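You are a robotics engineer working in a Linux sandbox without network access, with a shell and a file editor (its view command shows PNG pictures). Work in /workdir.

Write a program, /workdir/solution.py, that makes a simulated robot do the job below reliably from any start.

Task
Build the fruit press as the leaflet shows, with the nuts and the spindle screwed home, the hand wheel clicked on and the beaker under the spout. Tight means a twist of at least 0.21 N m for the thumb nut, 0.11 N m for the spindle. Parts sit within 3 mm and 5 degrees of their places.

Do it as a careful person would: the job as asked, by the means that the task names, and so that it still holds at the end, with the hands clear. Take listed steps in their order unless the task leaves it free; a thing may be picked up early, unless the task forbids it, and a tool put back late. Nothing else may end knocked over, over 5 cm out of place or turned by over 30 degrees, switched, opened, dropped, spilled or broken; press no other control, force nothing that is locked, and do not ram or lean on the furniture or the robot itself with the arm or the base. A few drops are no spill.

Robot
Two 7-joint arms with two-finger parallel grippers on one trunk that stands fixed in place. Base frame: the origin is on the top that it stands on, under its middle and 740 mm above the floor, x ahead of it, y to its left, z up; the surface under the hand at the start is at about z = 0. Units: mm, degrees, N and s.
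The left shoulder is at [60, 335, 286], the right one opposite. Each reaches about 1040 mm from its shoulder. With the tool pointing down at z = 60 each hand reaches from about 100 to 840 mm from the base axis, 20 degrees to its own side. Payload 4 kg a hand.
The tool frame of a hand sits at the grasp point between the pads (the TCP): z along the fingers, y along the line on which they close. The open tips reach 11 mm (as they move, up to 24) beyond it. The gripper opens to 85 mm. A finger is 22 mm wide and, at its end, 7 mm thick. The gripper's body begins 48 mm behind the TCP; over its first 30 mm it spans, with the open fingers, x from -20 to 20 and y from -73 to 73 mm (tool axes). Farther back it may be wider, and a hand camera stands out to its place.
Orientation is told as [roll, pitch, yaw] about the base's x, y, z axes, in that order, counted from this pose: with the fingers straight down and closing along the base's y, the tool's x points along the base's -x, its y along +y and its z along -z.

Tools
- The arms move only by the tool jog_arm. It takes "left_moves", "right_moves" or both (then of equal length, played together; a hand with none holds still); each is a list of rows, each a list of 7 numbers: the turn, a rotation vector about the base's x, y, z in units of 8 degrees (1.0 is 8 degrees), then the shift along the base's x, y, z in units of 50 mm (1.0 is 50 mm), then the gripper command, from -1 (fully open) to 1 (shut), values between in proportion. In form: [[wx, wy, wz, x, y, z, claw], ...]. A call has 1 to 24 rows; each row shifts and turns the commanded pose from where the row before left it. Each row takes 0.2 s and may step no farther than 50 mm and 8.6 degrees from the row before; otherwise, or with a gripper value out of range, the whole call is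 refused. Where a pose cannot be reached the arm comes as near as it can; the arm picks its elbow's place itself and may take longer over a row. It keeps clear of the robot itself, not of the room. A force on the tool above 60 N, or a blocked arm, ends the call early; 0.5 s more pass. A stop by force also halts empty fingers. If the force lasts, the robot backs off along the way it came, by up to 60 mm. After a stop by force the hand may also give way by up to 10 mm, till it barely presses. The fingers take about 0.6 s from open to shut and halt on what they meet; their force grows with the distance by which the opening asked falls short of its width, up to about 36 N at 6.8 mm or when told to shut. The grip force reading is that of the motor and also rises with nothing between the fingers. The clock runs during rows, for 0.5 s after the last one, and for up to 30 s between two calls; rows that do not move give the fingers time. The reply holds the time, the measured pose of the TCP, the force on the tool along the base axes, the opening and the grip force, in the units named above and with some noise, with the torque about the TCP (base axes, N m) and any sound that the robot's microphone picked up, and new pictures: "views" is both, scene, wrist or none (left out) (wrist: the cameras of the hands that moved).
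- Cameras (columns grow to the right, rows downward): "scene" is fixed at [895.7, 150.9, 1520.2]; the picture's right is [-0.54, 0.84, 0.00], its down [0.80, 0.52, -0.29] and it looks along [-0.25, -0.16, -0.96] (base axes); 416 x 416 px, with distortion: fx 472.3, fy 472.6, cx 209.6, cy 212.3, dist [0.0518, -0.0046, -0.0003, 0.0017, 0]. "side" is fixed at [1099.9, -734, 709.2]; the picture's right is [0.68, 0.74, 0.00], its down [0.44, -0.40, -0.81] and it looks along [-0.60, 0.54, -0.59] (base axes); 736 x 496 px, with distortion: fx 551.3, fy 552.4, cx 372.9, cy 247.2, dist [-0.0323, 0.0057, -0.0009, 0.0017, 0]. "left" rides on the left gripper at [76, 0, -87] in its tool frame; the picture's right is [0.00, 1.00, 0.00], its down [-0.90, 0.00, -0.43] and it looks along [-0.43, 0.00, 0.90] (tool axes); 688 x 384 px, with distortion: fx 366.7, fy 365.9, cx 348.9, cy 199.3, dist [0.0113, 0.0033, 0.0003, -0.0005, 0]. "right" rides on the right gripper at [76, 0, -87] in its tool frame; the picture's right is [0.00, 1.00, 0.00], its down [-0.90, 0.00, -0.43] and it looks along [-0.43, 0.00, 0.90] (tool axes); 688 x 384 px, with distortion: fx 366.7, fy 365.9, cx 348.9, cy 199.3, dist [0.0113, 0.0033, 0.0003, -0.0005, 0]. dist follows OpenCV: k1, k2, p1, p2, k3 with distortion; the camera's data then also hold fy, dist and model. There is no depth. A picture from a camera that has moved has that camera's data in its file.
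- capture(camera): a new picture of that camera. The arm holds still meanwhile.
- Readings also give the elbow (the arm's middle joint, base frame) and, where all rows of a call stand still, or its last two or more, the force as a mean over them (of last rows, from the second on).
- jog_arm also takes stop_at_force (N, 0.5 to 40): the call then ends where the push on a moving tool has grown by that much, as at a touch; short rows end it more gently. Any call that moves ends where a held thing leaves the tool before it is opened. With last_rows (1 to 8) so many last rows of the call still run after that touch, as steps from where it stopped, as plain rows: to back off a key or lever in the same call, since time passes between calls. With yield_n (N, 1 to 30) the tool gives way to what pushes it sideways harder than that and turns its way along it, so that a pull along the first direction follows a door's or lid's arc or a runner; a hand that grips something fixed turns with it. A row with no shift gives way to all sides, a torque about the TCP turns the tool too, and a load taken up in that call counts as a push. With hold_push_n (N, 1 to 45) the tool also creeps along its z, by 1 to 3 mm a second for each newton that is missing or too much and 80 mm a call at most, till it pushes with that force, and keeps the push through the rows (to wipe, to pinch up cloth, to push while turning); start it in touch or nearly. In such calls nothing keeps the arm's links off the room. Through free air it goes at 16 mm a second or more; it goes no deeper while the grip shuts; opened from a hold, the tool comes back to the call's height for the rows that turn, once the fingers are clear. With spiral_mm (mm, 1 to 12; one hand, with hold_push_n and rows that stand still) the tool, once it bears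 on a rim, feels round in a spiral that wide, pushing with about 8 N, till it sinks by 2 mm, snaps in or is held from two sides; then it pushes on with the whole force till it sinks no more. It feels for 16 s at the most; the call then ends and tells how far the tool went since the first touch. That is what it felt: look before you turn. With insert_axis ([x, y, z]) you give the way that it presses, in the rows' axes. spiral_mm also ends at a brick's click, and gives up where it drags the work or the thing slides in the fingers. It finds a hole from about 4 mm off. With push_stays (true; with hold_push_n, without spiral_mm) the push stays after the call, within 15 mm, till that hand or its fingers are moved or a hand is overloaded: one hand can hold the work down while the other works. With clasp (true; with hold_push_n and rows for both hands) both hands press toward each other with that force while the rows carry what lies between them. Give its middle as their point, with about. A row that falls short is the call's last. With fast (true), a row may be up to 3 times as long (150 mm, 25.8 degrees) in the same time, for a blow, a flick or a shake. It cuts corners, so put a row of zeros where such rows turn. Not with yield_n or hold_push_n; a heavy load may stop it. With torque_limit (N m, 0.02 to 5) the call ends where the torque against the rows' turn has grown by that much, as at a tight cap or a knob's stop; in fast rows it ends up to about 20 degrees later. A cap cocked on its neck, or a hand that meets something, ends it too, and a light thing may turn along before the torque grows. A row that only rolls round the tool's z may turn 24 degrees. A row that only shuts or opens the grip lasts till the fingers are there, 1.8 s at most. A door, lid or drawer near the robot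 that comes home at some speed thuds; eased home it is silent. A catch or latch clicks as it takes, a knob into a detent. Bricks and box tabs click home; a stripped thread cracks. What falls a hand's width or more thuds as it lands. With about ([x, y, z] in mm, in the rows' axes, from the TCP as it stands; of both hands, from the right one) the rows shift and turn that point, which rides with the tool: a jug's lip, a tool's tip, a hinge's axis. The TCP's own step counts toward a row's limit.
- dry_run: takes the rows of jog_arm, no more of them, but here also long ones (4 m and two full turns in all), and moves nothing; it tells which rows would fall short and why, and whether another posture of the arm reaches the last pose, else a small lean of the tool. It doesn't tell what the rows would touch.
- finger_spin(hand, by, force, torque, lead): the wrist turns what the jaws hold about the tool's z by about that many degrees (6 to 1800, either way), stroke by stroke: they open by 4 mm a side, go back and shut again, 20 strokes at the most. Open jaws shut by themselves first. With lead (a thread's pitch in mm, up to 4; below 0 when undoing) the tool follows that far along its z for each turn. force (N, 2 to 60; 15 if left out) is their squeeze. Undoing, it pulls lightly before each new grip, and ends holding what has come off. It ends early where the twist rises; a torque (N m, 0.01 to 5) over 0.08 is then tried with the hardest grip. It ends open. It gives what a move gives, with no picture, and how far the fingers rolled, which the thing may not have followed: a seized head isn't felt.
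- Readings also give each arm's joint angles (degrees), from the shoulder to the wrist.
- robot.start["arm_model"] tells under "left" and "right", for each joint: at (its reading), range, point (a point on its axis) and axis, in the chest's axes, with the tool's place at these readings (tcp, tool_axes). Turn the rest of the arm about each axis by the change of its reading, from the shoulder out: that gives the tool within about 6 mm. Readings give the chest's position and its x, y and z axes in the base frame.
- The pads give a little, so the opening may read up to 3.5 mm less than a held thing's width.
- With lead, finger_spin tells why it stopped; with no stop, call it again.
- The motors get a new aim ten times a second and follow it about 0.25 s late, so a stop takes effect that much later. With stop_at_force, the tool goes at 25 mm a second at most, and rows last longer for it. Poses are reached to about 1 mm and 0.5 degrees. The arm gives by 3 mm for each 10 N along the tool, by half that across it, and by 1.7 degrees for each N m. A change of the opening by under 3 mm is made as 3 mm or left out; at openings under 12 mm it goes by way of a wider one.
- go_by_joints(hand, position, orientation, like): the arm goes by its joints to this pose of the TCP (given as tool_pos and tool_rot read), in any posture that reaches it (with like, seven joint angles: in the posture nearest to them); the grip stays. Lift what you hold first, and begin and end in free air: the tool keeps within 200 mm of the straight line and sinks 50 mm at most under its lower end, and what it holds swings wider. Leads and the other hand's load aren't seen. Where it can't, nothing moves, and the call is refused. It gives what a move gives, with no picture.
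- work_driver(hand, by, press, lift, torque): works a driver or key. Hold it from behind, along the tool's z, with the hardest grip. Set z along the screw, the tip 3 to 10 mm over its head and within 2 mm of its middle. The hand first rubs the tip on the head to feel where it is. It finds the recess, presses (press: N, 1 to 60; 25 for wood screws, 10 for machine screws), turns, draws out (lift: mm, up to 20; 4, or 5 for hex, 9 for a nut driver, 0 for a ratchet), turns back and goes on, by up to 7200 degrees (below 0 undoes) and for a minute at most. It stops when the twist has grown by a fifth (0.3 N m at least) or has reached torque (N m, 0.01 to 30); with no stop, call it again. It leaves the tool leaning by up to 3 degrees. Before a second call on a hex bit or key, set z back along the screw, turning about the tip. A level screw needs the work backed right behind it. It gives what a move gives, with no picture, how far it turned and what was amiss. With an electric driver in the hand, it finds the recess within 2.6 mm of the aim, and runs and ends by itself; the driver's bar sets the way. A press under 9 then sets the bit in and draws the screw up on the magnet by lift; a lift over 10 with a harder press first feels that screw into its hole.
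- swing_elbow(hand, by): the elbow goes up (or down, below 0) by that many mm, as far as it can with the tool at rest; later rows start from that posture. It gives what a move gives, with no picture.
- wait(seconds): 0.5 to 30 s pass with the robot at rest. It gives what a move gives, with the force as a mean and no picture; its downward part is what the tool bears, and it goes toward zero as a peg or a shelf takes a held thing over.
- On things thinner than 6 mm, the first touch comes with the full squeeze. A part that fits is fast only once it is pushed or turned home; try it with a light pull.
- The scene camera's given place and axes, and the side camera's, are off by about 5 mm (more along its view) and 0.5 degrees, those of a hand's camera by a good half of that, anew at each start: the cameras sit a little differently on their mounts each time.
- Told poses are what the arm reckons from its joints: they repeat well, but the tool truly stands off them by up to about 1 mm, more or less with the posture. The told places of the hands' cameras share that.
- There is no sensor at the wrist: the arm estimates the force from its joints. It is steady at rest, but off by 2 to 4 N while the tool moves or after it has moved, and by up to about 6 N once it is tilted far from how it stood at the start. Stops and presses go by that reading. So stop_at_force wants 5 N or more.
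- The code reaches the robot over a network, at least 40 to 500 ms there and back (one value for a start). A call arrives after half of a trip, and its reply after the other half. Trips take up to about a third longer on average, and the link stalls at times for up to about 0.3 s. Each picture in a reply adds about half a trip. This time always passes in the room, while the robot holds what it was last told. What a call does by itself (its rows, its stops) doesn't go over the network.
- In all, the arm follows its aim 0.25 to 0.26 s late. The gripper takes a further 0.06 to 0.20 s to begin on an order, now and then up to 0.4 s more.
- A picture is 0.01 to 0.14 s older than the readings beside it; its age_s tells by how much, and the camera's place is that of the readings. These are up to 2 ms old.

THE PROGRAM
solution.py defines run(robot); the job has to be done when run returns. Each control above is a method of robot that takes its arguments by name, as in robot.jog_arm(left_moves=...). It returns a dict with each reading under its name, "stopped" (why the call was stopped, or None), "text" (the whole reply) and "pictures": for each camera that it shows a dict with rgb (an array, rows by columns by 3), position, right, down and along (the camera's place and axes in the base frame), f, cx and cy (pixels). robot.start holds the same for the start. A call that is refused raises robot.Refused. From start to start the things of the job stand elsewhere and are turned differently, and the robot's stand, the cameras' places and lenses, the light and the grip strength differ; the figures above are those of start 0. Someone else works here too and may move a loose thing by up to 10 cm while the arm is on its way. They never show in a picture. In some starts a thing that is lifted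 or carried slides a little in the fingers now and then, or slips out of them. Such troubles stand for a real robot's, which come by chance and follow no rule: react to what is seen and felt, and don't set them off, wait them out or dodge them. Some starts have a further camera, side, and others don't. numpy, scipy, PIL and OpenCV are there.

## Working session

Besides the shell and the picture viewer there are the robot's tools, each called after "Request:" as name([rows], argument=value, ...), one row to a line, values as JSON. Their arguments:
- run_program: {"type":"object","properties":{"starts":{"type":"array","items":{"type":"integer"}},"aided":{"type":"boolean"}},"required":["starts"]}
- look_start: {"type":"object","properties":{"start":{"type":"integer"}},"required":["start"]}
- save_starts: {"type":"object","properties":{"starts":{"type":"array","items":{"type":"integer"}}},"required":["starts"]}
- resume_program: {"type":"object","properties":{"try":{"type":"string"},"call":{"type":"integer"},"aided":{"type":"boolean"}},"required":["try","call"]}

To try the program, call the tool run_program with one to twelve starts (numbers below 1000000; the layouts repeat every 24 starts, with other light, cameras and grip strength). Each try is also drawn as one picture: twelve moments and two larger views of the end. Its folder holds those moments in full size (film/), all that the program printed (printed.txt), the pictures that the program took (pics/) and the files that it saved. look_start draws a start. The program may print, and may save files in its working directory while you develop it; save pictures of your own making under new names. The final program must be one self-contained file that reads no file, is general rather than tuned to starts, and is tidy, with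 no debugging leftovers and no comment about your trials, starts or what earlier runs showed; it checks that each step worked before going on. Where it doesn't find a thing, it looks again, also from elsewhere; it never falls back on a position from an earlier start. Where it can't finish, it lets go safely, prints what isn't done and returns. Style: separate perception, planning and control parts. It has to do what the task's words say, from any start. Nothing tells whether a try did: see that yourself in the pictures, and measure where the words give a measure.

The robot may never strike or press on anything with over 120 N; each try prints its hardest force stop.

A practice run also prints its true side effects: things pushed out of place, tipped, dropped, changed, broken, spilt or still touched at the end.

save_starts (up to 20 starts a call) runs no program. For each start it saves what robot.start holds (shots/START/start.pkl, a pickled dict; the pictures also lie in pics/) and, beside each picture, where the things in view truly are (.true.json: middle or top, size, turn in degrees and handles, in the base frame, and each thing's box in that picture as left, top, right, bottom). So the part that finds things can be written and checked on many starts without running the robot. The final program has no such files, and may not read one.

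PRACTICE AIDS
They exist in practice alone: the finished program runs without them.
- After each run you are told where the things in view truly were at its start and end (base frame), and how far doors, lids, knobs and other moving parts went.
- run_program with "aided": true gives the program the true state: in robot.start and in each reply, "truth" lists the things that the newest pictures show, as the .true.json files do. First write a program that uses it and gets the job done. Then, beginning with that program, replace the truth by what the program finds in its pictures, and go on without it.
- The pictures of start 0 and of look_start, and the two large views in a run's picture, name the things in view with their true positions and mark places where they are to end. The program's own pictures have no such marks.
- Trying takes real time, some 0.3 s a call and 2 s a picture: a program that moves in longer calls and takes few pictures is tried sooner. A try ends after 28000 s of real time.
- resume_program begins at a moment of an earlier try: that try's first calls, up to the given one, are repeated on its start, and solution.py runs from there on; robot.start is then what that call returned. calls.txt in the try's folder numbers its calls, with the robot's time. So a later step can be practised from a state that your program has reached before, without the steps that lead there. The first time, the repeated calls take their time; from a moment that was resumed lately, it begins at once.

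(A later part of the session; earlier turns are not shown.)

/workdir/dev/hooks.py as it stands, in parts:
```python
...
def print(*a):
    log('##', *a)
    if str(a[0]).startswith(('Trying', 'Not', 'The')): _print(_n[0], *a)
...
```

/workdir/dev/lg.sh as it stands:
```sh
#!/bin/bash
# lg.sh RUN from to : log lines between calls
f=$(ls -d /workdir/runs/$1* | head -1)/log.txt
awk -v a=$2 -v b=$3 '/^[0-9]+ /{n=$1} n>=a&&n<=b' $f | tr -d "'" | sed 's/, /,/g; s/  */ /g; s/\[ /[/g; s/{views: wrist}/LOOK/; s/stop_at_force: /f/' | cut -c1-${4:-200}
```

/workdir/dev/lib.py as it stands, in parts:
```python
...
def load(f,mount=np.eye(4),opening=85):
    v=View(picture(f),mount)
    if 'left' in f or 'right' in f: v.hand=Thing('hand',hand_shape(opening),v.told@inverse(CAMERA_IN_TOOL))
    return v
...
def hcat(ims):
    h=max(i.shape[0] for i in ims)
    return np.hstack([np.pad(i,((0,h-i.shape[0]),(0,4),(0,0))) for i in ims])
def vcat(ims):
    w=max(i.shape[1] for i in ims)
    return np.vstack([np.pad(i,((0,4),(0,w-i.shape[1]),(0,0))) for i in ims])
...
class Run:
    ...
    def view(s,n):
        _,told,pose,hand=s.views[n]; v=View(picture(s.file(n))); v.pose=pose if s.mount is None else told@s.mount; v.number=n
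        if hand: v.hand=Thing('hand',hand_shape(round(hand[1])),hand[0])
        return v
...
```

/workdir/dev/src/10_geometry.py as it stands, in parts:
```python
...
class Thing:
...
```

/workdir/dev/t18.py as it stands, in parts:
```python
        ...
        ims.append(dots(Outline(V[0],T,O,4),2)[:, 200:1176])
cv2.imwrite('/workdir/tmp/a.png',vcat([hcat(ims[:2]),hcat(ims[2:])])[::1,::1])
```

Request:
run_program(starts=[24,28,33,34,35,36,37,38,39,40,41,42], aided=true)

```text
start 24: the program ran to its end; ended at 726 s after 277 calls; force stops 0; side effects: fp hoop low was dropped, not set down; fp wheel was dropped, not set down; fp nut0 was dropped, not set down; fp nut1 was dropped, not set down; picture: runs/014_start24/film.png
truly, at the start (base frame, mm): fruit press base middle [402.0, -80.0, 123.0], turned 133.0 degrees; stave middle [778.0, -250.0, 57.0], turned -40.0 degrees; stave middle [739.0, -216.0, 57.0], turned -40.0 degrees; stave middle [699.0, -183.0, 57.0], turned -40.0 degrees; stave middle [660.0, -149.0, 57.0], turned -40.0 degrees; stave middle [742.0, -293.0, 57.0], turned -40.0 degrees; stave middle [703.0, -259.0, 57.0], turned -40.0 degrees; stave middle [663.0, -225.0, 57.0], turned -40.0 degrees; stave middle [623.0, -192.0, 57.0], turned -40.0 degrees; black hoop middle [226.0, 31.0, 8.0], turned 137.0 degrees; brass hoop middle [510.0, -269.0, 8.0], turned 140.0 degrees; plunger middle [577.0, -403.0, 51.0], turned 159.0 degrees; cross beam middle [270.0, 264.0, 10.0], turned 137.0 degrees; juice beaker middle [462.0, 70.0, 24.0], turned 139.0 degrees; thumb nut middle [384.0, 133.0, 12.0], turned 119.0 degrees; thumb nut middle [305.0, 128.0, 12.0], turned 123.0 degrees
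truly, at the end (base frame, mm): fruit press base middle [402.0, -80.0, 123.0], turned 133.0 degrees; stave middle [416.0, -137.0, 127.0], turned -137.0 degrees; stave middle [347.0, -63.0, 127.0], turned 43.0 degrees; stave middle [344.0, -135.0, 127.0], turned 133.0 degrees; stave middle [432.0, -102.0, 127.0], turned -92.0 degrees; stave middle [418.0, -65.0, 127.0], turned -47.0 degrees; stave middle [499.0, -124.0, 63.0], turned -25.0 degrees; stave middle [663.0, -225.0, 57.0], turned -40.0 degrees; stave middle [623.0, -192.0, 57.0], turned -40.0 degrees; black hoop middle [235.0, 15.0, 8.0], turned 139.0 degrees; brass hoop middle [510.0, -269.0, 8.0], turned 140.0 degrees; plunger middle [578.0, -402.0, 51.0], turned 156.0 degrees; cross beam middle [270.0, 264.0, 10.0], turned 137.0 degrees; juice beaker middle [549.0, 43.0, 24.0], turned -157.0 degrees; thumb nut middle [508.0, 42.0, 13.0], turned -161.0 degrees; thumb nut middle [380.0, -160.0, 100.0], turned -38.0 degrees
built 3 calls 277 real 1229 cpu 90

start 28: the program ran to its end; ended at 579 s after 238 calls; force stops 0; side effects: fp nut0 on the floor; fp spindle on the floor; picture: runs/014_start28/film.png
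truly, at the start (base frame, mm): fruit press base middle [566.0, 271.0, 123.0], turned 89.0 degrees; stave middle [735.0, -123.0, 57.0], turned -83.0 degrees; stave middle [729.0, -71.0, 57.0], turned -83.0 degrees; stave middle [722.0, -20.0, 57.0], turned -83.0 degrees; stave middle [715.0, 32.0, 57.0], turned -83.0 degrees; stave middle [680.0, -130.0, 57.0], turned -83.0 degrees; stave middle [673.0, -78.0, 57.0], turned -83.0 degrees; stave middle [666.0, -27.0, 57.0], turned -83.0 degrees; stave middle [660.0, 25.0, 57.0], turned -83.0 degrees; black hoop middle [509.0, 490.0, 8.0], turned 91.0 degrees; brass hoop middle [471.0, 9.0, 8.0], turned 90.0 degrees; plunger middle [446.0, -135.0, 51.0], turned 64.0 degrees; cross beam middle [724.0, 580.0, 10.0], turned 91.0 degrees; juice beaker middle [742.0, 321.0, 24.0], turned 64.0 degrees; thumb nut middle [736.0, 422.0, 12.0], turned 112.0 degrees; thumb nut middle [647.0, 466.0, 12.0], turned 76.0 degrees
truly, at the end (base frame, mm): fruit press base middle [566.0, 271.0, 123.0], turned 89.0 degrees; stave middle [536.0, 221.0, 127.0], turned 179.0 degrees; stave middle [537.0, 323.0, 127.0], turned -1.0 degrees; stave middle [452.0, 382.0, 14.0], turned 0.0 degrees; stave middle [715.0, 32.0, 57.0], turned -83.0 degrees; stave middle [588.0, 271.0, 127.0], turned -91.0 degrees; stave middle [673.0, -78.0, 57.0], turned -83.0 degrees; stave middle [666.0, -27.0, 57.0], turned -83.0 degrees; stave middle [660.0, 25.0, 57.0], turned -83.0 degrees; black hoop middle [506.0, 491.0, 8.0], turned 91.0 degrees; brass hoop middle [471.0, 9.0, 8.0], turned 90.0 degrees; plunger middle [446.0, -135.0, 51.0], turned 64.0 degrees; cross beam middle [620.0, 403.0, 20.0], turned -19.0 degrees; juice beaker middle [710.0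, 325.0, 24.0], turned 49.0 degrees; thumb nut middle [1416.0, 431.0, -728.0], turned -45.0 degrees; thumb nut middle [647.0, 467.0, 12.0], turned 60.0 degrees
built 2 calls 238 real 994 cpu 93

start 33: the program ran to its end; ended at 577 s after 252 calls; force stops 0; side effects: fp stave3 on the floor; fp spindle was dropped, not set down; fp beam was dropped, not set down; fp plunger was dropped, not set down; fp nut1 was dropped, not set down; picture: runs/014_start33/film.png
truly, at the start (base frame, mm): fruit press base middle [560.0, 255.0, 123.0], turned 100.0 degrees; stave middle [739.0, -123.0, 57.0], turned -90.0 degrees; stave middle [739.0, -71.0, 57.0], turned -90.0 degrees; stave middle [739.0, -19.0, 57.0], turned -90.0 degrees; stave middle [740.0, 33.0, 57.0], turned -90.0 degrees; stave middle [683.0, -122.0, 57.0], turned -90.0 degrees; stave middle [683.0, -70.0, 57.0], turned -90.0 degrees; stave middle [683.0, -18.0, 57.0], turned -90.0 degrees; stave middle [684.0, 34.0, 57.0], turned -90.0 degrees; black hoop middle [483.0, 489.0, 8.0], turned 96.0 degrees; brass hoop middle [508.0, 11.0, 8.0], turned 94.0 degrees; plunger middle [595.0, -133.0, 51.0], turned 107.0 degrees; cross beam middle [723.0, 576.0, 10.0], turned 91.0 degrees; juice beaker middle [734.0, 355.0, 24.0], turned 100.0 degrees; thumb nut middle [658.0, 440.0, 12.0], turned 98.0 degrees; thumb nut middle [665.0, 512.0, 12.0], turned 65.0 degrees
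truly, at the end (base frame, mm): fruit press base middle [560.0, 255.0, 123.0], turned 100.0 degrees; stave middle [584.0, -48.0, 8.0], turned -30.0 degrees; stave middle [523.0, 300.0, 127.0], turned 10.0 degrees; stave middle [410.0, 42.0, 8.0], turned -176.0 degrees; stave middle [894.0, 159.0, -732.0], turned -79.0 degrees; stave middle [605.0, 491.0, 8.0], turned -68.0 degrees; stave middle [561.0, 292.0, 127.0], turned -35.0 degrees; stave middle [683.0, -18.0, 57.0], turned -90.0 degrees; stave middle [684.0, 34.0, 57.0], turned -90.0 degrees; black hoop middle [482.0, 493.0, 8.0], turned 97.0 degrees; brass hoop middle [508.0, 11.0, 8.0], turned 95.0 degrees; plunger middle [530.0, 243.0, 141.0], turned 141.0 degrees; cross beam middle [610.0, 386.0, 18.0], turned -32.0 degrees; juice beaker middle [734.0, 355.0, 24.0], turned 100.0 degrees; thumb nut middle [660.0, 441.0, 12.0], turned 94.0 degrees; thumb nut middle [665.0, 514.0, 12.0], turned 79.0 degrees
built 2 calls 252 real 972 cpu 94

start 34: the program ran to its end; ended at 618 s after 248 calls; force stops 0; side effects: fp hoop low was dropped, not set down; fp spindle was dropped, not set down; fp wheel was dropped, not set down; fp plunger was dropped, not set down; picture: runs/014_start34/film.png
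truly, at the start (base frame, mm): fruit press base middle [534.0, 249.0, 123.0], turned 79.0 degrees; stave middle [742.0, -88.0, 57.0], turned -81.0 degrees; stave middle [734.0, -36.0, 57.0], turned -81.0 degrees; stave middle [725.0, 15.0, 57.0], turned -81.0 degrees; stave middle [717.0, 66.0, 57.0], turned -81.0 degrees; stave middle [687.0, -97.0, 57.0], turned -81.0 degrees; stave middle [678.0, -45.0, 57.0], turned -81.0 degrees; stave middle [670.0, 6.0, 57.0], turned -81.0 degrees; stave middle [662.0, 57.0, 57.0], turned -81.0 degrees; black hoop middle [455.0, 505.0, 8.0], turned 109.0 degrees; brass hoop middle [510.0, 33.0, 8.0], turned 91.0 degrees; plunger middle [488.0, -103.0, 51.0], turned 83.0 degrees; cross beam middle [732.0, 588.0, 10.0], turned 85.0 degrees; juice beaker middle [708.0, 246.0, 24.0], turned 90.0 degrees; thumb nut middle [722.0, 427.0, 12.0], turned 79.0 degrees; thumb nut middle [648.0, 458.0, 12.0], turned 63.0 degrees
truly, at the end (base frame, mm): fruit press base middle [534.0, 249.0, 123.0], turned 79.0 degrees; stave middle [622.0, 158.0, 8.0], turned -46.0 degrees; stave middle [700.0, 198.0, 7.0], turned 50.0 degrees; stave middle [709.0, 41.0, 36.0], turned -126.0 degrees; stave middle [533.0, 212.0, 127.0], turned -145.0 degrees; stave middle [555.0, 245.0, 127.0], turned -100.0 degrees; stave middle [630.0, -100.0, 15.0], turned 104.0 degrees; stave middle [670.0, 6.0, 57.0], turned -81.0 degrees; stave middle [662.0, 57.0, 57.0], turned -81.0 degrees; black hoop middle [446.0, 508.0, 8.0], turned 108.0 degrees; brass hoop middle [519.0, 24.0, 8.0], turned 91.0 degrees; plunger middle [358.0, 25.0, 28.0], turned -134.0 degrees; cross beam middle [730.0, 588.0, 10.0], turned 89.0 degrees; juice beaker middle [735.0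, 304.0, 22.0], turned 144.0 degrees; thumb nut middle [722.0, 427.0, 12.0], turned 79.0 degrees; thumb nut middle [648.0, 458.0, 12.0], turned 63.0 degrees
built 2 calls 248 real 1057 cpu 92

start 35: the program ran to its end; ended at 611 s after 249 calls; force stops 0; side effects: fp spindle was dropped, not set down; fp wheel was dropped, not set down; fp beam was dropped, not set down; fp nut1 was dropped, not set down; picture: runs/014_start35/film.png
truly, at the start (base frame, mm): fruit press base middle [547.0, 244.0, 123.0], turned 92.0 degrees; stave middle [746.0, -117.0, 57.0], turned -77.0 degrees; stave middle [735.0, -66.0, 57.0], turned -77.0 degrees; stave middle [723.0, -15.0, 57.0], turned -77.0 degrees; stave middle [711.0, 35.0, 57.0], turned -77.0 degrees; stave middle [692.0, -129.0, 57.0], turned -77.0 degrees; stave middle [680.0, -79.0, 57.0], turned -77.0 degrees; stave middle [668.0, -28.0, 57.0], turned -77.0 degrees; stave middle [657.0, 23.0, 57.0], turned -77.0 degrees; black hoop middle [411.0, 451.0, 8.0], turned 86.0 degrees; brass hoop middle [495.0, 31.0, 8.0], turned 85.0 degrees; plunger middle [550.0, -132.0, 51.0], turned 98.0 degrees; cross beam middle [731.0, 544.0, 10.0], turned 89.0 degrees; juice beaker middle [728.0, 229.0, 24.0], turned 83.0 degrees; thumb nut middle [670.0, 414.0, 12.0], turned 83.0 degrees; thumb nut middle [596.0, 438.0, 12.0], turned 113.0 degrees
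truly, at the end (base frame, mm): fruit press base middle [547.0, 244.0, 123.0], turned 92.0 degrees; stave middle [564.0, 84.0, 18.0], turned 144.0 degrees; stave middle [516.0, 292.0, 127.0], turned 2.0 degrees; stave middle [467.0, 241.0, 127.0], turned 92.0 degrees; stave middle [555.0, 208.0, 127.0], turned -133.0 degrees; stave middle [569.0, 245.0, 127.0], turned -88.0 degrees; stave middle [520.0, 319.0, 98.0], turned -88.0 degrees; stave middle [668.0, -28.0, 57.0], turned -77.0 degrees; stave middle [657.0, 23.0, 57.0], turned -77.0 degrees; black hoop middle [411.0, 451.0, 8.0], turned 86.0 degrees; brass hoop middle [495.0, 31.0, 8.0], turned 85.0 degrees; plunger middle [550.0, -132.0, 51.0], turned 98.0 degrees; cross beam middle [720.0, 548.0, 10.0], turned 102.0 degrees; juice beaker middle [747.0, 176.0, 24.0], turned 87.0 degrees; thumb nut middle [669.0, 414.0, 12.0], turned 86.0 degrees; thumb nut middle [680.0, 387.0, 13.0], turned -70.0 degrees
built 3 calls 249 real 1055 cpu 94

start 36: the program ran to its end; ended at 627 s after 265 calls; force stops 0; side effects: fp wheel on the floor; fp beaker on the floor; fp nut1 was dropped, not set down; fp wheel was dropped, not set down; fp nut0 was dropped, not set down; fp spindle was dropped, not set down; picture: runs/014_start36/film.png
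truly, at the start (base frame, mm): fruit press base middle [545.0, 257.0, 123.0], turned 91.0 degrees; stave middle [707.0, -128.0, 57.0], turned -96.0 degrees; stave middle [713.0, -77.0, 57.0], turned -96.0 degrees; stave middle [718.0, -25.0, 57.0], turned -96.0 degrees; stave middle [723.0, 27.0, 57.0], turned -96.0 degrees; stave middle [652.0, -123.0, 57.0], turned -96.0 degrees; stave middle [657.0, -71.0, 57.0], turned -96.0 degrees; stave middle [662.0, -19.0, 57.0], turned -96.0 degrees; stave middle [667.0, 32.0, 57.0], turned -96.0 degrees; black hoop middle [486.0, 477.0, 8.0], turned 95.0 degrees; brass hoop middle [499.0, 33.0, 8.0], turned 80.0 degrees; plunger middle [558.0, -159.0, 51.0], turned 58.0 degrees; cross beam middle [733.0, 557.0, 10.0], turned 91.0 degrees; juice beaker middle [737.0, 279.0, 24.0], turned 115.0 degrees; thumb nut middle [634.0, 411.0, 12.0], turned 95.0 degrees; thumb nut middle [608.0, 518.0, 12.0], turned 81.0 degrees
truly, at the end (base frame, mm): fruit press base middle [545.0, 257.0, 123.0], turned 91.0 degrees; stave middle [688.0, -147.0, 62.0], turned -89.0 degrees; stave middle [514.0, 307.0, 127.0], turned 1.0 degrees; stave middle [696.0, 307.0, 9.0], turned -50.0 degrees; stave middle [517.0, 273.0, 98.0], turned -87.0 degrees; stave middle [589.0, -45.0, 8.0], turned -165.0 degrees; stave middle [523.0, 114.0, 8.0], turned -78.0 degrees; stave middle [662.0, -19.0, 57.0], turned -95.0 degrees; stave middle [667.0, 32.0, 57.0], turned -96.0 degrees; black hoop middle [465.0, 486.0, 8.0], turned 93.0 degrees; brass hoop middle [499.0, 33.0, 8.0], turned 80.0 degrees; plunger middle [558.0, -159.0, 51.0], turned 58.0 degrees; cross beam middle [736.0, 557.0, 10.0], turned 95.0 degrees; juice beaker middle [1787.0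, 594.0, -716.0], turned 34.0 degrees; thumb nut middle [689.0, 353.0, 12.0], turned 169.0 degrees; thumb nut middle [610.0, 516.0, 12.0], turned 77.0 degrees
built 1 calls 265 real 988 cpu 88

start 37: the program ran to its end; ended at 572 s after 246 calls; force stops 0; side effects: none; picture: runs/014_start37/film.png
truly, at the start (base frame, mm): fruit press base middle [532.0, 249.0, 123.0], turned 93.0 degrees; stave middle [733.0, -117.0, 57.0], turned -78.0 degrees; stave middle [722.0, -66.0, 57.0], turned -78.0 degrees; stave middle [711.0, -15.0, 57.0], turned -78.0 degrees; stave middle [699.0, 36.0, 57.0], turned -78.0 degrees; stave middle [678.0, -129.0, 57.0], turned -78.0 degrees; stave middle [667.0, -78.0, 57.0], turned -78.0 degrees; stave middle [656.0, -27.0, 57.0], turned -78.0 degrees; stave middle [645.0, 24.0, 57.0], turned -78.0 degrees; black hoop middle [470.0, 501.0, 8.0], turned 83.0 degrees; brass hoop middle [481.0, 22.0, 8.0], turned 86.0 degrees; plunger middle [551.0, -115.0, 51.0], turned 78.0 degrees; cross beam middle [739.0, 587.0, 10.0], turned 93.0 degrees; juice beaker middle [724.0, 294.0, 24.0], turned 90.0 degrees; thumb nut middle [628.0, 436.0, 12.0], turned 67.0 degrees; thumb nut middle [658.0, 511.0, 12.0], turned 120.0 degrees
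truly, at the end (base frame, mm): fruit press base middle [532.0, 249.0, 123.0], turned 93.0 degrees; stave middle [506.0, 196.0, 127.0], turned -177.0 degrees; stave middle [500.0, 298.0, 127.0], turned 3.0 degrees; stave middle [452.0, 244.0, 127.0], turned 93.0 degrees; stave middle [542.0, 213.0, 127.0], turned -132.0 degrees; stave middle [678.0, -129.0, 57.0], turned -78.0 degrees; stave middle [596.0, -29.0, 17.0], turned -78.0 degrees; stave middle [656.0, -27.0, 57.0], turned -78.0 degrees; stave middle [645.0, 24.0, 57.0], turned -78.0 degrees; black hoop middle [470.0, 501.0, 8.0], turned 83.0 degrees; brass hoop middle [481.0, 22.0, 8.0], turned 86.0 degrees; plunger middle [502.0, 245.0, 141.0], turned 105.0 degrees; cross beam middle [739.0, 587.0, 10.0], turned 93.0 degrees; juice beaker middle [719.0, 290.0, 24.0], turned 80.0 degrees; thumb nut middle [628.0, 436.0, 12.0], turned 67.0 degrees; thumb nut middle [658.0, 510.0, 12.0], turned 108.0 degrees
built 4 calls 246 real 972 cpu 94

start 38: the program ran to its end; ended at 473 s after 205 calls; force stops 0; side effects: none; picture: runs/014_start38/film.png
truly, at the start (base frame, mm): fruit press base middle [496.0, 249.0, 123.0], turned 96.0 degrees; stave middle [723.0, -146.0, 57.0], turned -90.0 degrees; stave middle [723.0, -94.0, 57.0], turned -90.0 degrees; stave middle [724.0, -42.0, 57.0], turned -90.0 degrees; stave middle [724.0, 10.0, 57.0], turned -90.0 degrees; stave middle [667.0, -146.0, 57.0], turned -90.0 degrees; stave middle [667.0, -94.0, 57.0], turned -90.0 degrees; stave middle [668.0, -42.0, 57.0], turned -90.0 degrees; stave middle [668.0, 10.0, 57.0], turned -90.0 degrees; black hoop middle [495.0, 497.0, 8.0], turned 102.0 degrees; brass hoop middle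 [514.0, 18.0, 8.0], turned 80.0 degrees; plunger middle [518.0, -123.0, 51.0], turned 65.0 degrees; cross beam middle [750.0, 524.0, 10.0], turned 90.0 degrees; juice beaker middle [685.0, 233.0, 24.0], turned 113.0 degrees; thumb nut middle [657.0, 366.0, 12.0], turned 82.0 degrees; thumb nut middle [647.0, 454.0, 12.0], turned 126.0 degrees
truly, at the end (base frame, mm): fruit press base middle [496.0, 249.0, 123.0], turned 96.0 degrees; stave middle [472.0, 195.0, 127.0], turned -174.0 degrees; stave middle [723.0, -95.0, 57.0], turned -90.0 degrees; stave middle [724.0, -42.0, 57.0], turned -90.0 degrees; stave middle [724.0, 10.0, 57.0], turned -90.0 degrees; stave middle [518.0, 251.0, 127.0], turned -84.0 degrees; stave middle [667.0, -94.0, 57.0], turned -90.0 degrees; stave middle [668.0, -42.0, 57.0], turned -90.0 degrees; stave middle [668.0, 10.0, 57.0], turned -90.0 degrees; black hoop middle [495.0, 497.0, 8.0], turned 102.0 degrees; brass hoop middle [514.0, 18.0, 8.0], turned 80.0 degrees; plunger middle [518.0, -123.0, 51.0], turned 65.0 degrees; cross beam middle [754.0, 525.0, 10.0], turned 89.0 degrees; juice beaker middle [685.0, 233.0, 24.0], turned 113.0 degrees; thumb nut middle [654.0, 367.0, 12.0], turned 63.0 degrees; thumb nut middle [478.0, 144.0, 255.0], turned 86.0 degrees
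built 1 calls 205 real 872 cpu 89

start 39: the program ran to its end; ended at 676 s after 248 calls; force stops 0; side effects: none; picture: runs/014_start39/film.png
truly, at the start (base frame, mm): fruit press base middle [564.0, 253.0, 123.0], turned 90.0 degrees; stave middle [737.0, -80.0, 57.0], turned -85.0 degrees; stave middle [732.0, -28.0, 57.0], turned -85.0 degrees; stave middle [727.0, 24.0, 57.0], turned -85.0 degrees; stave middle [723.0, 76.0, 57.0], turned -85.0 degrees; stave middle [681.0, -85.0, 57.0], turned -85.0 degrees; stave middle [676.0, -33.0, 57.0], turned -85.0 degrees; stave middle [672.0, 19.0, 57.0], turned -85.0 degrees; stave middle [667.0, 71.0, 57.0], turned -85.0 degrees; black hoop middle [467.0, 499.0, 8.0], turned 87.0 degrees; brass hoop middle [514.0, 39.0, 8.0], turned 98.0 degrees; plunger middle [489.0, -113.0, 51.0], turned 87.0 degrees; cross beam middle [729.0, 522.0, 10.0], turned 98.0 degrees; juice beaker middle [737.0, 353.0, 24.0], turned 72.0 degrees; thumb nut middle [628.0, 421.0, 12.0], turned 118.0 degrees; thumb nut middle [611.0, 481.0, 12.0], turned 113.0 degrees
truly, at the end (base frame, mm): fruit press base middle [564.0, 253.0, 123.0], turned 90.0 degrees; stave middle [534.0, 202.0, 127.0], turned 180.0 degrees; stave middle [534.0, 304.0, 127.0], turned 0.0 degrees; stave middle [483.0, 253.0, 127.0], turned 90.0 degrees; stave middle [657.0, 229.0, 28.0], turned -39.0 degrees; stave middle [681.0, -88.0, 57.0], turned -85.0 degrees; stave middle [705.0, 176.0, 13.0], turned -130.0 degrees; stave middle [672.0, 19.0, 57.0], turned -85.0 degrees; stave middle [667.0, 71.0, 57.0], turned -85.0 degrees; black hoop middle [467.0, 499.0, 8.0], turned 87.0 degrees; brass hoop middle [514.0,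 39.0, 8.0], turned 98.0 degrees; plunger middle [618.0, -237.0, 28.0], turned 34.0 degrees; cross beam middle [729.0, 522.0, 10.0], turned 98.0 degrees; juice beaker middle [664.0, 253.0, 68.0], turned -33.0 degrees; thumb nut middle [628.0, 422.0, 12.0], turned 112.0 degrees; thumb nut middle [594.0, 403.0, 12.0], turned 129.0 degrees
built 3 calls 248 real 1126 cpu 94

start 40: the program ran to its end; ended at 740 s after 258 calls; force stops 0; side effects: fp wheel was dropped, not set down; fp hoop high was dropped, not set down; fp plunger was dropped, not set down; fp nut1 was dropped, not set down; fp nut0 was dropped, not set down; picture: runs/014_start40/film.png
truly, at the start (base frame, mm): fruit press base middle [561.0, 258.0, 123.0], turned 100.0 degrees; stave middle [698.0, -122.0, 57.0], turned -101.0 degrees; stave middle [707.0, -71.0, 57.0], turned -101.0 degrees; stave middle [717.0, -20.0, 57.0], turned -101.0 degrees; stave middle [726.0, 32.0, 57.0], turned -101.0 degrees; stave middle [642.0, -111.0, 57.0], turned -101.0 degrees; stave middle [652.0, -60.0, 57.0], turned -101.0 degrees; stave middle [662.0, -9.0, 57.0], turned -101.0 degrees; stave middle [671.0, 42.0, 57.0], turned -101.0 degrees; black hoop middle [475.0, 499.0, 8.0], turned 84.0 degrees; brass hoop middle [512.0, 33.0, 8.0], turned 100.0 degrees; plunger middle [554.0, -153.0, 51.0], turned 99.0 degrees; cross beam middle [749.0, 511.0, 10.0], turned 84.0 degrees; juice beaker middle [738.0, 306.0, 24.0], turned 114.0 degrees; thumb nut middle [604.0, 451.0, 12.0], turned 55.0 degrees; thumb nut middle [669.0, 491.0, 12.0], turned 83.0 degrees
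truly, at the end (base frame, mm): fruit press base middle [561.0, 258.0, 123.0], turned 100.0 degrees; stave middle [541.0, 203.0, 127.0], turned -170.0 degrees; stave middle [650.0, 112.0, 7.0], turned -6.0 degrees; stave middle [582.0, 262.0, 127.0], turned -80.0 degrees; stave middle [727.0, 32.0, 57.0], turned -101.0 degrees; stave middle [481.0, 244.0, 127.0], turned 100.0 degrees; stave middle [561.0, 295.0, 127.0], turned -35.0 degrees; stave middle [601.0, 3.0, 7.0], turned 130.0 degrees; stave middle [672.0, 43.0, 57.0], turned -100.0 degrees; black hoop middle [475.0, 499.0, 8.0], turned 84.0 degrees; brass hoop middle [540.0, 194.0, 145.0], turned 96.0 degrees; plunger middle [609.0, -173.0, 51.0], turned 98.0 degrees; cross beam middle [534.0, 254.0, 245.0], turned -79.0 degrees; juice beaker middle [738.0, 306.0, 24.0], turned 114.0 degrees; thumb nut middle [738.0, 363.0, 13.0], turned -80.0 degrees; thumb nut middle [672.0, 488.0, 12.0], turned 85.0 degrees
built 4 calls 258 real 1227 cpu 94

start 41: the program ran to its end; ended at 714 s after 265 calls; force stops 0; side effects: fp wheel on the floor; fp nut0 was dropped, not set down; fp plunger was dropped, not set down; fp beam was dropped, not set down; fp spindle was dropped, not set down; fp wheel was dropped, not set down; picture: runs/014_start41/film.png
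truly, at the start (base frame, mm): fruit press base middle [555.0, 248.0, 123.0], turned 84.0 degrees; stave middle [743.0, -137.0, 57.0], turned -74.0 degrees; stave middle [729.0, -87.0, 57.0], turned -74.0 degrees; stave middle [714.0, -37.0, 57.0], turned -74.0 degrees; stave middle [700.0, 13.0, 57.0], turned -74.0 degrees; stave middle [690.0, -153.0, 57.0], turned -74.0 degrees; stave middle [675.0, -103.0, 57.0], turned -74.0 degrees; stave middle [661.0, -53.0, 57.0], turned -74.0 degrees; stave middle [646.0, -3.0, 57.0], turned -74.0 degrees; black hoop middle [437.0, 500.0, 8.0], turned 96.0 degrees; brass hoop middle [514.0, 35.0, 8.0], turned 96.0 degrees; plunger middle [551.0, -100.0, 51.0], turned 75.0 degrees; cross beam middle [726.0, 555.0, 10.0], turned 81.0 degrees; juice beaker middle [741.0, 236.0, 24.0], turned 116.0 degrees; thumb nut middle [610.0, 466.0, 12.0], turned 70.0 degrees; thumb nut middle [560.0, 521.0, 12.0], turned 69.0 degrees
truly, at the end (base frame, mm): fruit press base middle [555.0, 248.0, 123.0], turned 84.0 degrees; stave middle [743.0, -137.0, 57.0], turned -74.0 degrees; stave middle [671.0, 2.0, 27.0], turned 22.0 degrees; stave middle [475.0, 256.0, 127.0], turned 84.0 degrees; stave middle [717.0, -38.0, 35.0], turned -10.0 degrees; stave middle [521.0, 201.0, 127.0], turned 174.0 degrees; stave middle [577.0, 246.0, 127.0], turned -96.0 degrees; stave middle [558.0, 212.0, 127.0], turned -141.0 degrees; stave middle [636.0, -72.0, 33.0], turned -1.0 degrees; black hoop middle [437.0, 500.0, 8.0], turned 96.0 degrees; brass hoop middle [513.0, 35.0, 8.0], turned 96.0 degrees; plunger middle [612.0, -26.0, 28.0], turned 8.0 degrees; cross beam middle [651.0, 437.0, 10.0], turned -27.0 degrees; juice beaker middle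 [655.0, 235.0, 36.0], turned -158.0 degrees; thumb nut middle [606.0, 507.0, 12.0], turned -83.0 degrees; thumb nut middle [560.0, 521.0, 12.0], turned 69.0 degrees
built 2 calls 265 real 1234 cpu 98

start 42: the program ran to its end; ended at 608 s after 256 calls; force stops 0; side effects: fp wheel on the floor; fp beam was dropped, not set down; fp plunger was dropped, not set down; fp wheel was dropped, not set down; fp spindle was dropped, not set down; picture: runs/014_start42/film.png
truly, at the start (base frame, mm): fruit press base middle [521.0, 264.0, 123.0], turned 91.0 degrees; stave middle [738.0, -12.0, 57.0], turned -98.0 degrees; stave middle [745.0, 40.0, 57.0], turned -98.0 degrees; stave middle [752.0, 91.0, 57.0], turned -98.0 degrees; stave middle [760.0, 143.0, 57.0], turned -98.0 degrees; stave middle [682.0, -4.0, 57.0], turned -98.0 degrees; stave middle [690.0, 48.0, 57.0], turned -98.0 degrees; stave middle [697.0, 99.0, 57.0], turned -98.0 degrees; stave middle [704.0, 151.0, 57.0], turned -98.0 degrees; black hoop middle [492.0, 501.0, 8.0], turned 78.0 degrees; brass hoop middle [523.0, 39.0, 8.0], turned 89.0 degrees; plunger middle [656.0, -114.0, 51.0], turned 75.0 degrees; cross beam middle [743.0, 541.0, 10.0], turned 85.0 degrees; juice beaker middle [731.0, 243.0, 24.0], turned 117.0 degrees; thumb nut middle [678.0, 409.0, 12.0], turned 82.0 degrees; thumb nut middle [627.0, 510.0, 12.0], turned 104.0 degrees
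truly, at the end (base frame, mm): fruit press base middle [521.0, 264.0, 123.0], turned 91.0 degrees; stave middle [493.0, 213.0, 127.0], turned -179.0 degrees; stave middle [491.0, 315.0, 127.0], turned 1.0 degrees; stave middle [543.0, 265.0, 127.0], turned -88.0 degrees; stave middle [760.0, 143.0, 57.0], turned -98.0 degrees; stave middle [441.0, 263.0, 127.0], turned 91.0 degrees; stave middle [678.0, -61.0, 17.0], turned -163.0 degrees; stave middle [529.0, 229.0, 127.0], turned -134.0 degrees; stave middle [704.0, 151.0, 57.0], turned -98.0 degrees; black hoop middle [489.0, 501.0, 8.0], turned 78.0 degrees; brass hoop middle [523.0, 39.0, 8.0], turned 89.0 degrees; plunger middle [705.0, 77.0, 71.0], turned 13.0 degrees; cross beam middle [619.0, 400.0, 10.0], turned -4.0 degrees; juice beaker middle [731.0, 243.0, 24.0], turned 117.0 degrees; thumb nut middle [493.0, 162.0, 255.0], turned 45.0 degrees; thumb nut middle [627.0, 510.0, 12.0], turned 104.0 degrees
built 4 calls 256 real 1108 cpu 96
```

```bash
cd /workdir/dev; cat >> lib.py <<'E'
def drops(name):
    R=Run(name); D=pickle.load(open(R.dir+'/drops.pkl','rb')); TR=pickle.load(open(R.dir+'/dump.pkl','rb'))['truth']
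    for d in D:
        for v in d['views']: R.views[v[0]]=v
        d['V']=[R.view(v[0]) for v in d['views']]
        for v in d['V']: v.doubt=0
        d['K']=[Thing(n,globals()[sh],p) for n,sh,p in d['known']]
        d['truth']=[t for v in d['views'] for t in TR.get(v[0],[])]
    return R,D
E
cat > t20.py <<'E'
from lib import *
ims=[];n=0
for s in (24,28,33,34,35,36,37,38,39,40,41,42):
    R,D=drops('014_start%d'%s)
    print(s,[(d['name'],d['at'][:3,3].round().astype(int).tolist()) for d in D])
    for i,d in enumerate(D):
        if d['name']=='stave':
            v=d['V'][1]; im=v.rgb[20:320,150:550,::-1].astype(np.uint8).copy(); im=cv2.resize(im,None,fx=.62,fy=.62,interpolation=cv2.INTER_AREA)
            cv2.putText(im,f'{s}.{i}',(3,14),0,.5,(255,0,255),2); ims.append(im)
cv2.imwrite('/workdir/tmp/a.png',vcat([hcat(ims[i:i+6]) for i in range(0,len(ims),6)]))
E
python3 t20.py; grep -h TROUBLE ../runs/014*/log.txt | sort | uniq -c | sort -rn | cut -c1-200; grep -h "Traceback" -A30 ../runs/014*/log.txt | tail
```

```text
24 [('stave', [417, -137, 190]), ('stave', [493, -119, 210]), ('nut', [378, 120, 280]), ('black hoop', [237, 23, 270]), ('nut', [415, -99, 280]), ('plunger', [577, -403, 69]), ('spindle', [88, 97, 101]), ('wheel', [382, -101, 321])]
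28 [('stave', [588, 271, 190]), ('stave', [486, 272, 190]), ('nut', [741, 422, 266]), ('spindle', [537, 272, 267]), ('beaker', [742, 321, 101]), ('black hoop', [509, 490, 70]), ('nut', [647, 466, 113]), ('beam', [617, 403, 280])]
33 [('stave', [668, -3, 270]), ('stave', [586, 244, 190]), ('stave', [521, 204, 271]), ('stave', [740, 34, 177]), ('nut', [665, 512, 197]), ('spindle', [489, 631, 267]), ('wheel', [610, 637, 113]), ('beam', [600, 368, 280]), ('plunger', [534, 236, 265])]
34 [('stave', [495, 205, 197]), ('stave', [651, 89, 190]), ('stave', [605, 116, 190]), ('stave', [683, -47, 81]), ('spindle', [465, 602, 267]), ('beam', [733, 589, 114]), ('plunger', [499, 121, 265]), ('wheel', [574, 400, 321]), ('black hoop', [453, 509, 230])]
35 [('stave', [558, 141, 269]), ('stave', [516, 294, 190]), ('stave', [552, 281, 210]), ('beam', [735, 545, 239]), ('nut', [670, 414, 113]), ('nut', [586, 396, 280]), ('wheel', [527, 276, 321]), ('spindle', [535, 621, 253])]
36 [('stave', [713, -133, 193]), ('stave', [573, 245, 190]), ('stave', [648, -96, 273]), ('stave', [574, 259, 210]), ('stave', [618, 52, 190]), ('nut', [568, 264, 280]), ('beaker', [712, 272, 137]), ('nut', [608, 517, 197]), ('wheel', [601, 597, 321]), ('spindle', [438, 544, 267]), ('beam', [734, 557, 113])]
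37 [('stave', [678, -130, 51]), ('stave', [650, -5, 211]), ('wheel', [591, 549, 321]), ('beaker', [718, 291, 137]), ('nut', [658, 510, 72]), ('plunger', [504, 247, 245]), ('spindle', [502, 332, 267])]
38 [('stave', [723, -96, 53]), ('stave', [517, 251, 190]), ('wheel', [647, 635, 238]), ('nut', [477, 144, 280]), ('nut', [656, 366, 280]), ('beam', [753, 524, 155])]
39 [('stave', [684, -85, 76]), ('stave', [570, 290, 207]), ('stave', [645, 155, 210]), ('beaker', [665, 254, 37]), ('nut', [627, 422, 113]), ('wheel', [644, 557, 72]), ('nut', [592, 400, 280]), ('plunger', [493, -115, 226])]
40 [('stave', [638, 56, 270]), ('stave', [674, -15, 168]), ('brass hoop', [527, 210, 269]), ('wheel', [649, 604, 196]), ('plunger', [561, -144, 266]), ('nut', [668, 492, 238]), ('nut', [588, 366, 280]), ('beam', [531, 253, 280])]
41 [('stave', [520, 200, 203]), ('stave', [690, -12, 190]), ('stave', [576, 245, 190]), ('stave', [711, 6, 153]), ('plunger', [530, 205, 285]), ('beaker', [656, 237, 126]), ('nut', [561, 389, 280]), ('beam', [602, 365, 280]), ('spindle', [506, 621, 267]), ('wheel', [617, 617, 196])]
42 [('stave', [441, 263, 270]), ('stave', [692, 47, 52]), ('nut', [494, 162, 280]), ('black hoop', [491, 501, 44]), ('plunger', [511, 225, 285]), ('wheel', [659, 627, 280]), ('spindle', [500, 647, 184]), ('beam', [614, 398, 280])]
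      5 TROUBLE the left arm does not get to where it is sent
      2 TROUBLE the stave is not where it was
      2 TROUBLE the beaker is not where it was
      1 TROUBLE the stave does not go into its place
      1 TROUBLE the fingers met something at the brass hoop
      1 TROUBLE the fingers met something at the black hoop
      1 TROUBLE the fingers met something at the beam
```

View /workdir/tmp/a.png

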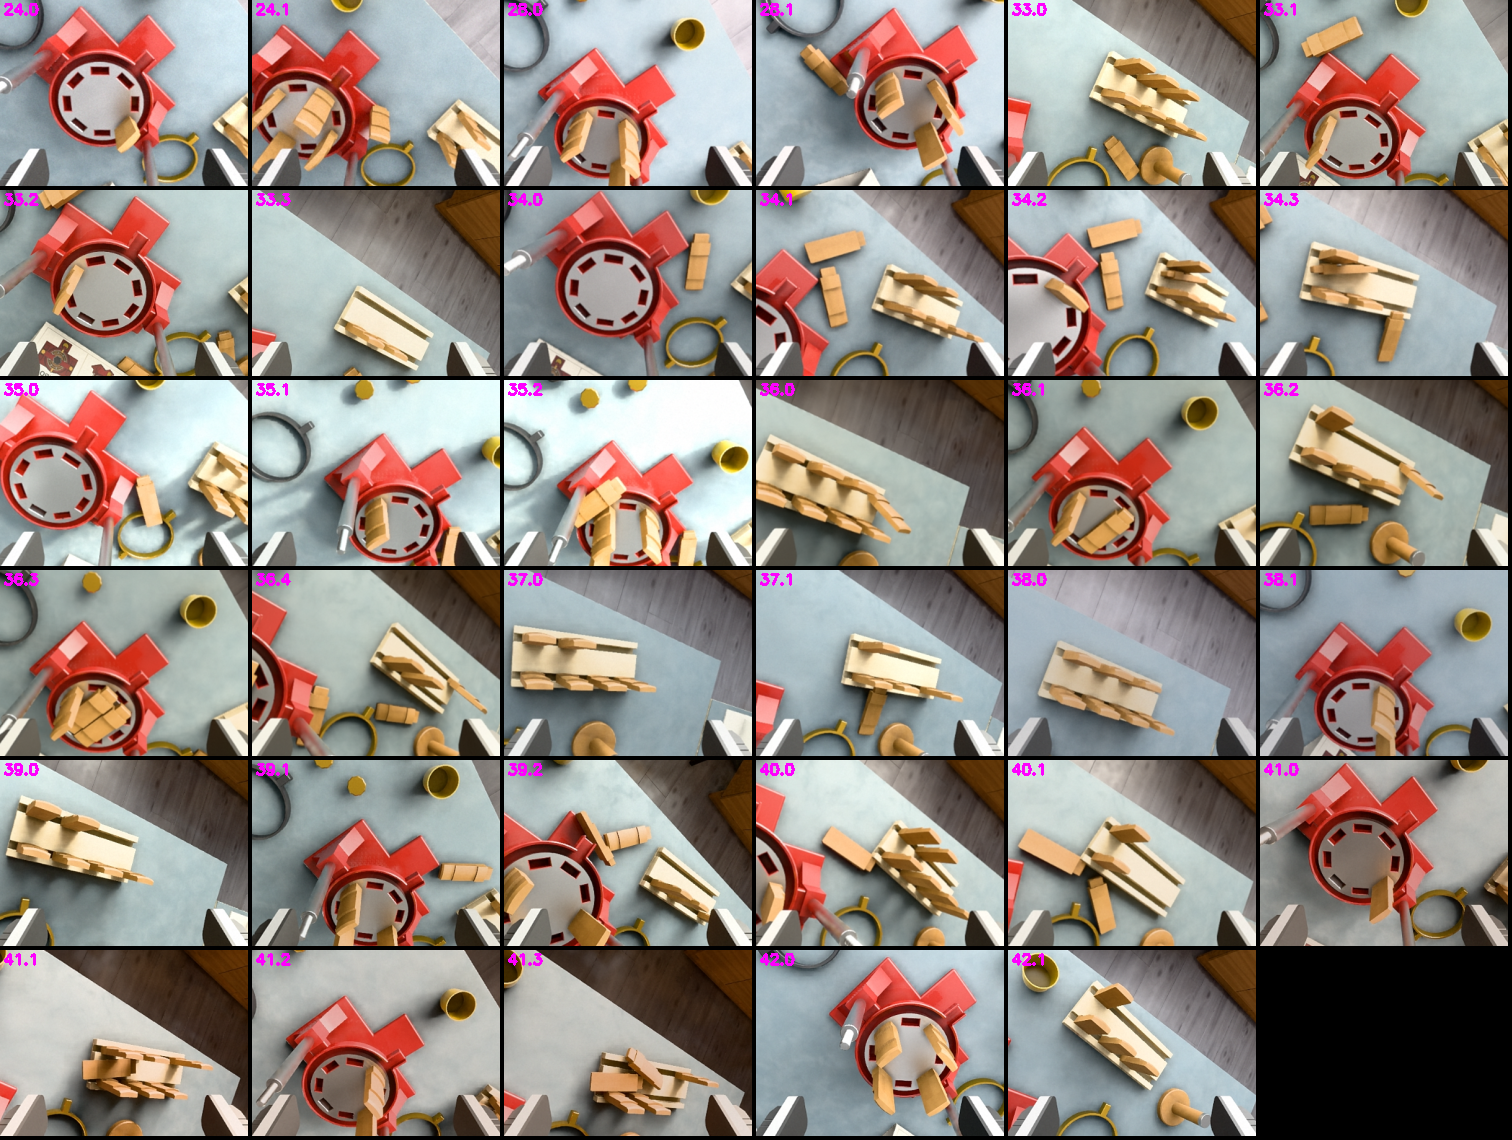

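```bash
cd /workdir/runs; grep -B5 "TROUBLE the left arm does not" 014*/log.txt | grep -v "fit#" | tr -d "'" | sed 's/, /,/g; s/014_start//; s/.log.txt//' | cut -c1-170; grep -B4 "TROUBLE the \(stave is\|beaker is\)" 014*/log.txt | grep "fit#\|TRUE\|TROU" | sed 's/014_start//; s/.log.txt//; s/  */ /g' | cut -c1-150; cd ../dev; ./lg.sh 014_start24 0 300 150 | grep -A14 "PLAN\|spindle" | grep -B12 -A8 "grip spindle" | grep -v "fit#"
```

```text
28-111 t295 l jog22  p[624.1,51.1,235.7] r[4.5,7.6,134.9] F[1.0,1.9,-0.7] w20.0 j7=-8  left hand out of reach,approached as far as the arm can: row 3 (row 3: joint 1 at i
28-112 t296 l jog21  p[629.8,50.6,230.4] r[5.6,7.4,143.0] F[0.2,-1.5,1.3] w20.0 j7=-18  left hand out of reach,approached as far as the arm can: row 3 (row 3: joint 1 at 
28-113 t298 l jog20  p[635.0,51.4,226.2] r[6.7,6.6,150.6] F[-0.2,1.3,1.0] w20.0 j7=-23  left hand out of reach,approached as far as the arm can: row 3 (row 3: joint 1 at 
28:TROUBLE the left arm does not get to where it is sent
--
38-87 t240 l jog12  p[623.0,74.6,253.0] r[-8.5,-3.5,62.0] F[0.1,0.3,-0.8] w39.1 j7=58  left hand out of reach,approached as far as the arm can: row 1 (row 1: joint 1 at i
38-88 t241 l jog12  p[624.5,74.5,251.9] r[-8.5,-3.6,61.6] F[-1.0,0.1,-0.7] w39.1 j7=59  left hand out of reach,approached as far as the arm can: row 1 (row 1: joint 1 at 
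38-89 t242 l jog12  p[626.2,73.5,250.8] r[-8.9,-3.7,61.1] F[-0.9,-0.8,0.1] w39.1 j7=59  left hand out of reach,approached as far as the arm can: row 1 (row 1: joint 1 at 
38:TROUBLE the left arm does not get to where it is sent
--
38-96 t250 l jog18  p[634.3,72.5,258.9] r[-10.6,-2.4,69.3] F[-0.1,-0.3,-0.6] w39.1 j7=52  left hand out of reach,approached as far as the arm can: row 2 (row 2: joint 1 a
38-97 t252 l jog17  p[638.8,69.2,251.2] r[-11.7,-1.0,75.9] F[0.3,0.1,-0.3] w39.1 j7=46  left hand out of reach,approached as far as the arm can: row 3 (row 3: joint 1 at 
38-98 t253 l jog16  p[642.3,67.6,249.0] r[-12.3,-0.1,79.2] F[0.3,-1.3,0.9] w39.1 j7=42  left hand out of reach,approached as far as the arm can: row 2 (row 2: joint 1 at 
38:TROUBLE the left arm does not get to where it is sent
--
38-109 t267 l jog1 {views: wrist} p[441.4,32.8,100.0] r[0.4,6.0,170.6] F[0.6,-0.1,1.0] w26.4 j7=-90  
38-110 t268 l jog4  p[442.2,33.4,91.0] r[0.3,6.1,170.6] F[0.3,0.3,-0.1] w26.4 j7=-88  left hand out of reach,approached as far as the arm can: row 2 (row 2: joint 1 at it
38-111 t270 l jog4  p[441.2,33.2,72.1] r[0.6,6.0,170.6] F[-0.3,-0.2,2.2] w26.4 j7=-90  left hand out of reach,approached as far as the arm can: row 3 (row 3: joint 1 at i
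38-112 t271 l jog4  p[442.0,34.4,69.3] r[0.5,6.0,171.2] F[0.0,-0.6,0.8] w26.4 j7=-91  left hand out of reach,approached as far as the arm can: row 2 (row 2: joint 1 at it
38:TROUBLE the left arm does not get to where it is sent
--
38-118 t278 l jog1 {views: wrist} p[447.4,25.3,151.0] r[0.7,5.7,169.3] F[0.5,0.3,0.5] w38.4 j7=-82  
38-119 t279 l jog8  p[449.0,24.5,151.3] r[0.7,6.1,168.9] F[-0.7,0.2,-0.4] w38.4 j7=-82  left hand out of reach,approached as far as the arm can: row 1 (row 1: joint 1 at 
38-120 t280 l jog8  p[450.1,24.4,151.3] r[0.7,6.1,168.9] F[-0.8,-0.4,-0.8] w38.4 j7=-82  left hand out of reach,approached as far as the arm can: row 1 (row 1: joint 1 at
38-121 t281 l jog8  p[452.0,24.1,151.5] r[0.7,6.1,168.9] F[-0.4,-0.2,0.1] w38.4 j7=-81  left hand out of reach,approached as far as the arm can: row 1 (row 1: joint 1 at 
38:TROUBLE the left arm does not get to where it is sent
28- fit#80 v103 rackx5 sup 0.71 ext 389 d[-0.1 -0. 0. ] [ 0. 0. -0.1] -> [697.5 -49.2 0. ] 7.4 mid[697.5 -49.2 9.5]
28- fit#81 v103 stavex1 sup 0.00 ext 0 d[0. 0. 0.] [0. 0. 0.] -> [673.1 -78.6 6. ] 7.4 mid[673. -78.6 56.9]
28:TROUBLE the stave is not where it was
34- fit#104 v246 beakerx1 sup 0.03 ext 68 d[ 1.7 -1.6 0. ] [ 0. 0. -0.] -> [704.3 241.3 0. ] -75.0 mid[704.3 241.3 23.7]
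34:TROUBLE the beaker is not where it was
35- TRUE juice beaker [747.0, 176.0, 24.0] yaw 87.0 tilt 0
35- fit#108 v206 beakerx1 sup 0.10 ext 102 d[-11.4 -9. 0. ] [ 0. 0. -0.] -> [732.4 218.6 0. ] 75.0 mid[732.4 218.6 23.6]
35:TROUBLE the beaker is not where it was
38- fit#77 v103 rackx6 sup 0.83 ext 298 d[-0. 0.1 0. ] [0. 0. 0.] -> [694.3 -68.3 0. ] -0.4 mid[694.3 -68.3 9.5]
38- fit#78 v103 stavex1 sup 0.00 ext 0 d[0. 0. 0.] [ 0. 0. -0.] -> [666.1 -94.1 6. ] -0.4 mid[666. -94.1 56.9]
38:TROUBLE the stave is not where it was
239 t638 r jog4 p[90.0,98.5,122.4] r[0.2,-0.1,-99.6] F[0.3,1.4,-1.4] w40.3 j7=30 
240 t639 r jog1 LOOK p[89.9,98.5,122.9] r[0.2,-0.1,-99.6] F[0.3,1.3,-1.4] w40.3 j7=30 
241 t642 r jog10 {f9} p[88.7,97.8,75.9] r[-0.4,0.0,-99.6] F[-0.3,0.5,1.2] w40.3 j7=33 
242 t644 r jog1 p[88.8,98.2,76.2] r[-0.4,0.0,-99.6] F[-0.2,1.4,1.9] w28.1 j7=33 
## grip spindle 28.1
243 t646 r jog7 p[89.0,97.8,131.1] r[-0.4,0.0,-99.6] F[-0.3,2.9,-2.1] w28.1 j7=28 
244 t648 r jog5 p[89.4,97.7,298.1] r[-0.3,0.2,-99.7] F[-0.5,0.8,0.2] w44.0 j7=17 
DROP spindle [88.5 97.5 100.8]
245 t649 r jog4 p[88.6,98.5,337.6] r[-0.2,0.1,-99.7] F[-0.6,2.0,-0.1] w85.1 j7=16 
246 t651 r jog6 p[87.0,65.7,409.5] r[-0.1,25.4,-93.7] F[-0.7,1.2,-1.4] w85.1 j7=-7 
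247 t652 r jog1 LOOK p[87.1,65.9,409.5] r[-0.1,25.3,-93.7] F[-0.6,1.1,-1.3] w85.1 j7=-7 
248 t656 r jog13 p[8.2,151.5,315.1] r[0.0,-0.3,-34.0] F[0.1,1.6,-1.5] w85.1 j7=69 
249 t657 r jog1 LOOK p[8.2,151.3,315.5] r[0.0,-0.2,-34.1] F[0.1,1.7,-1.4] w85.1 j7=69 
```

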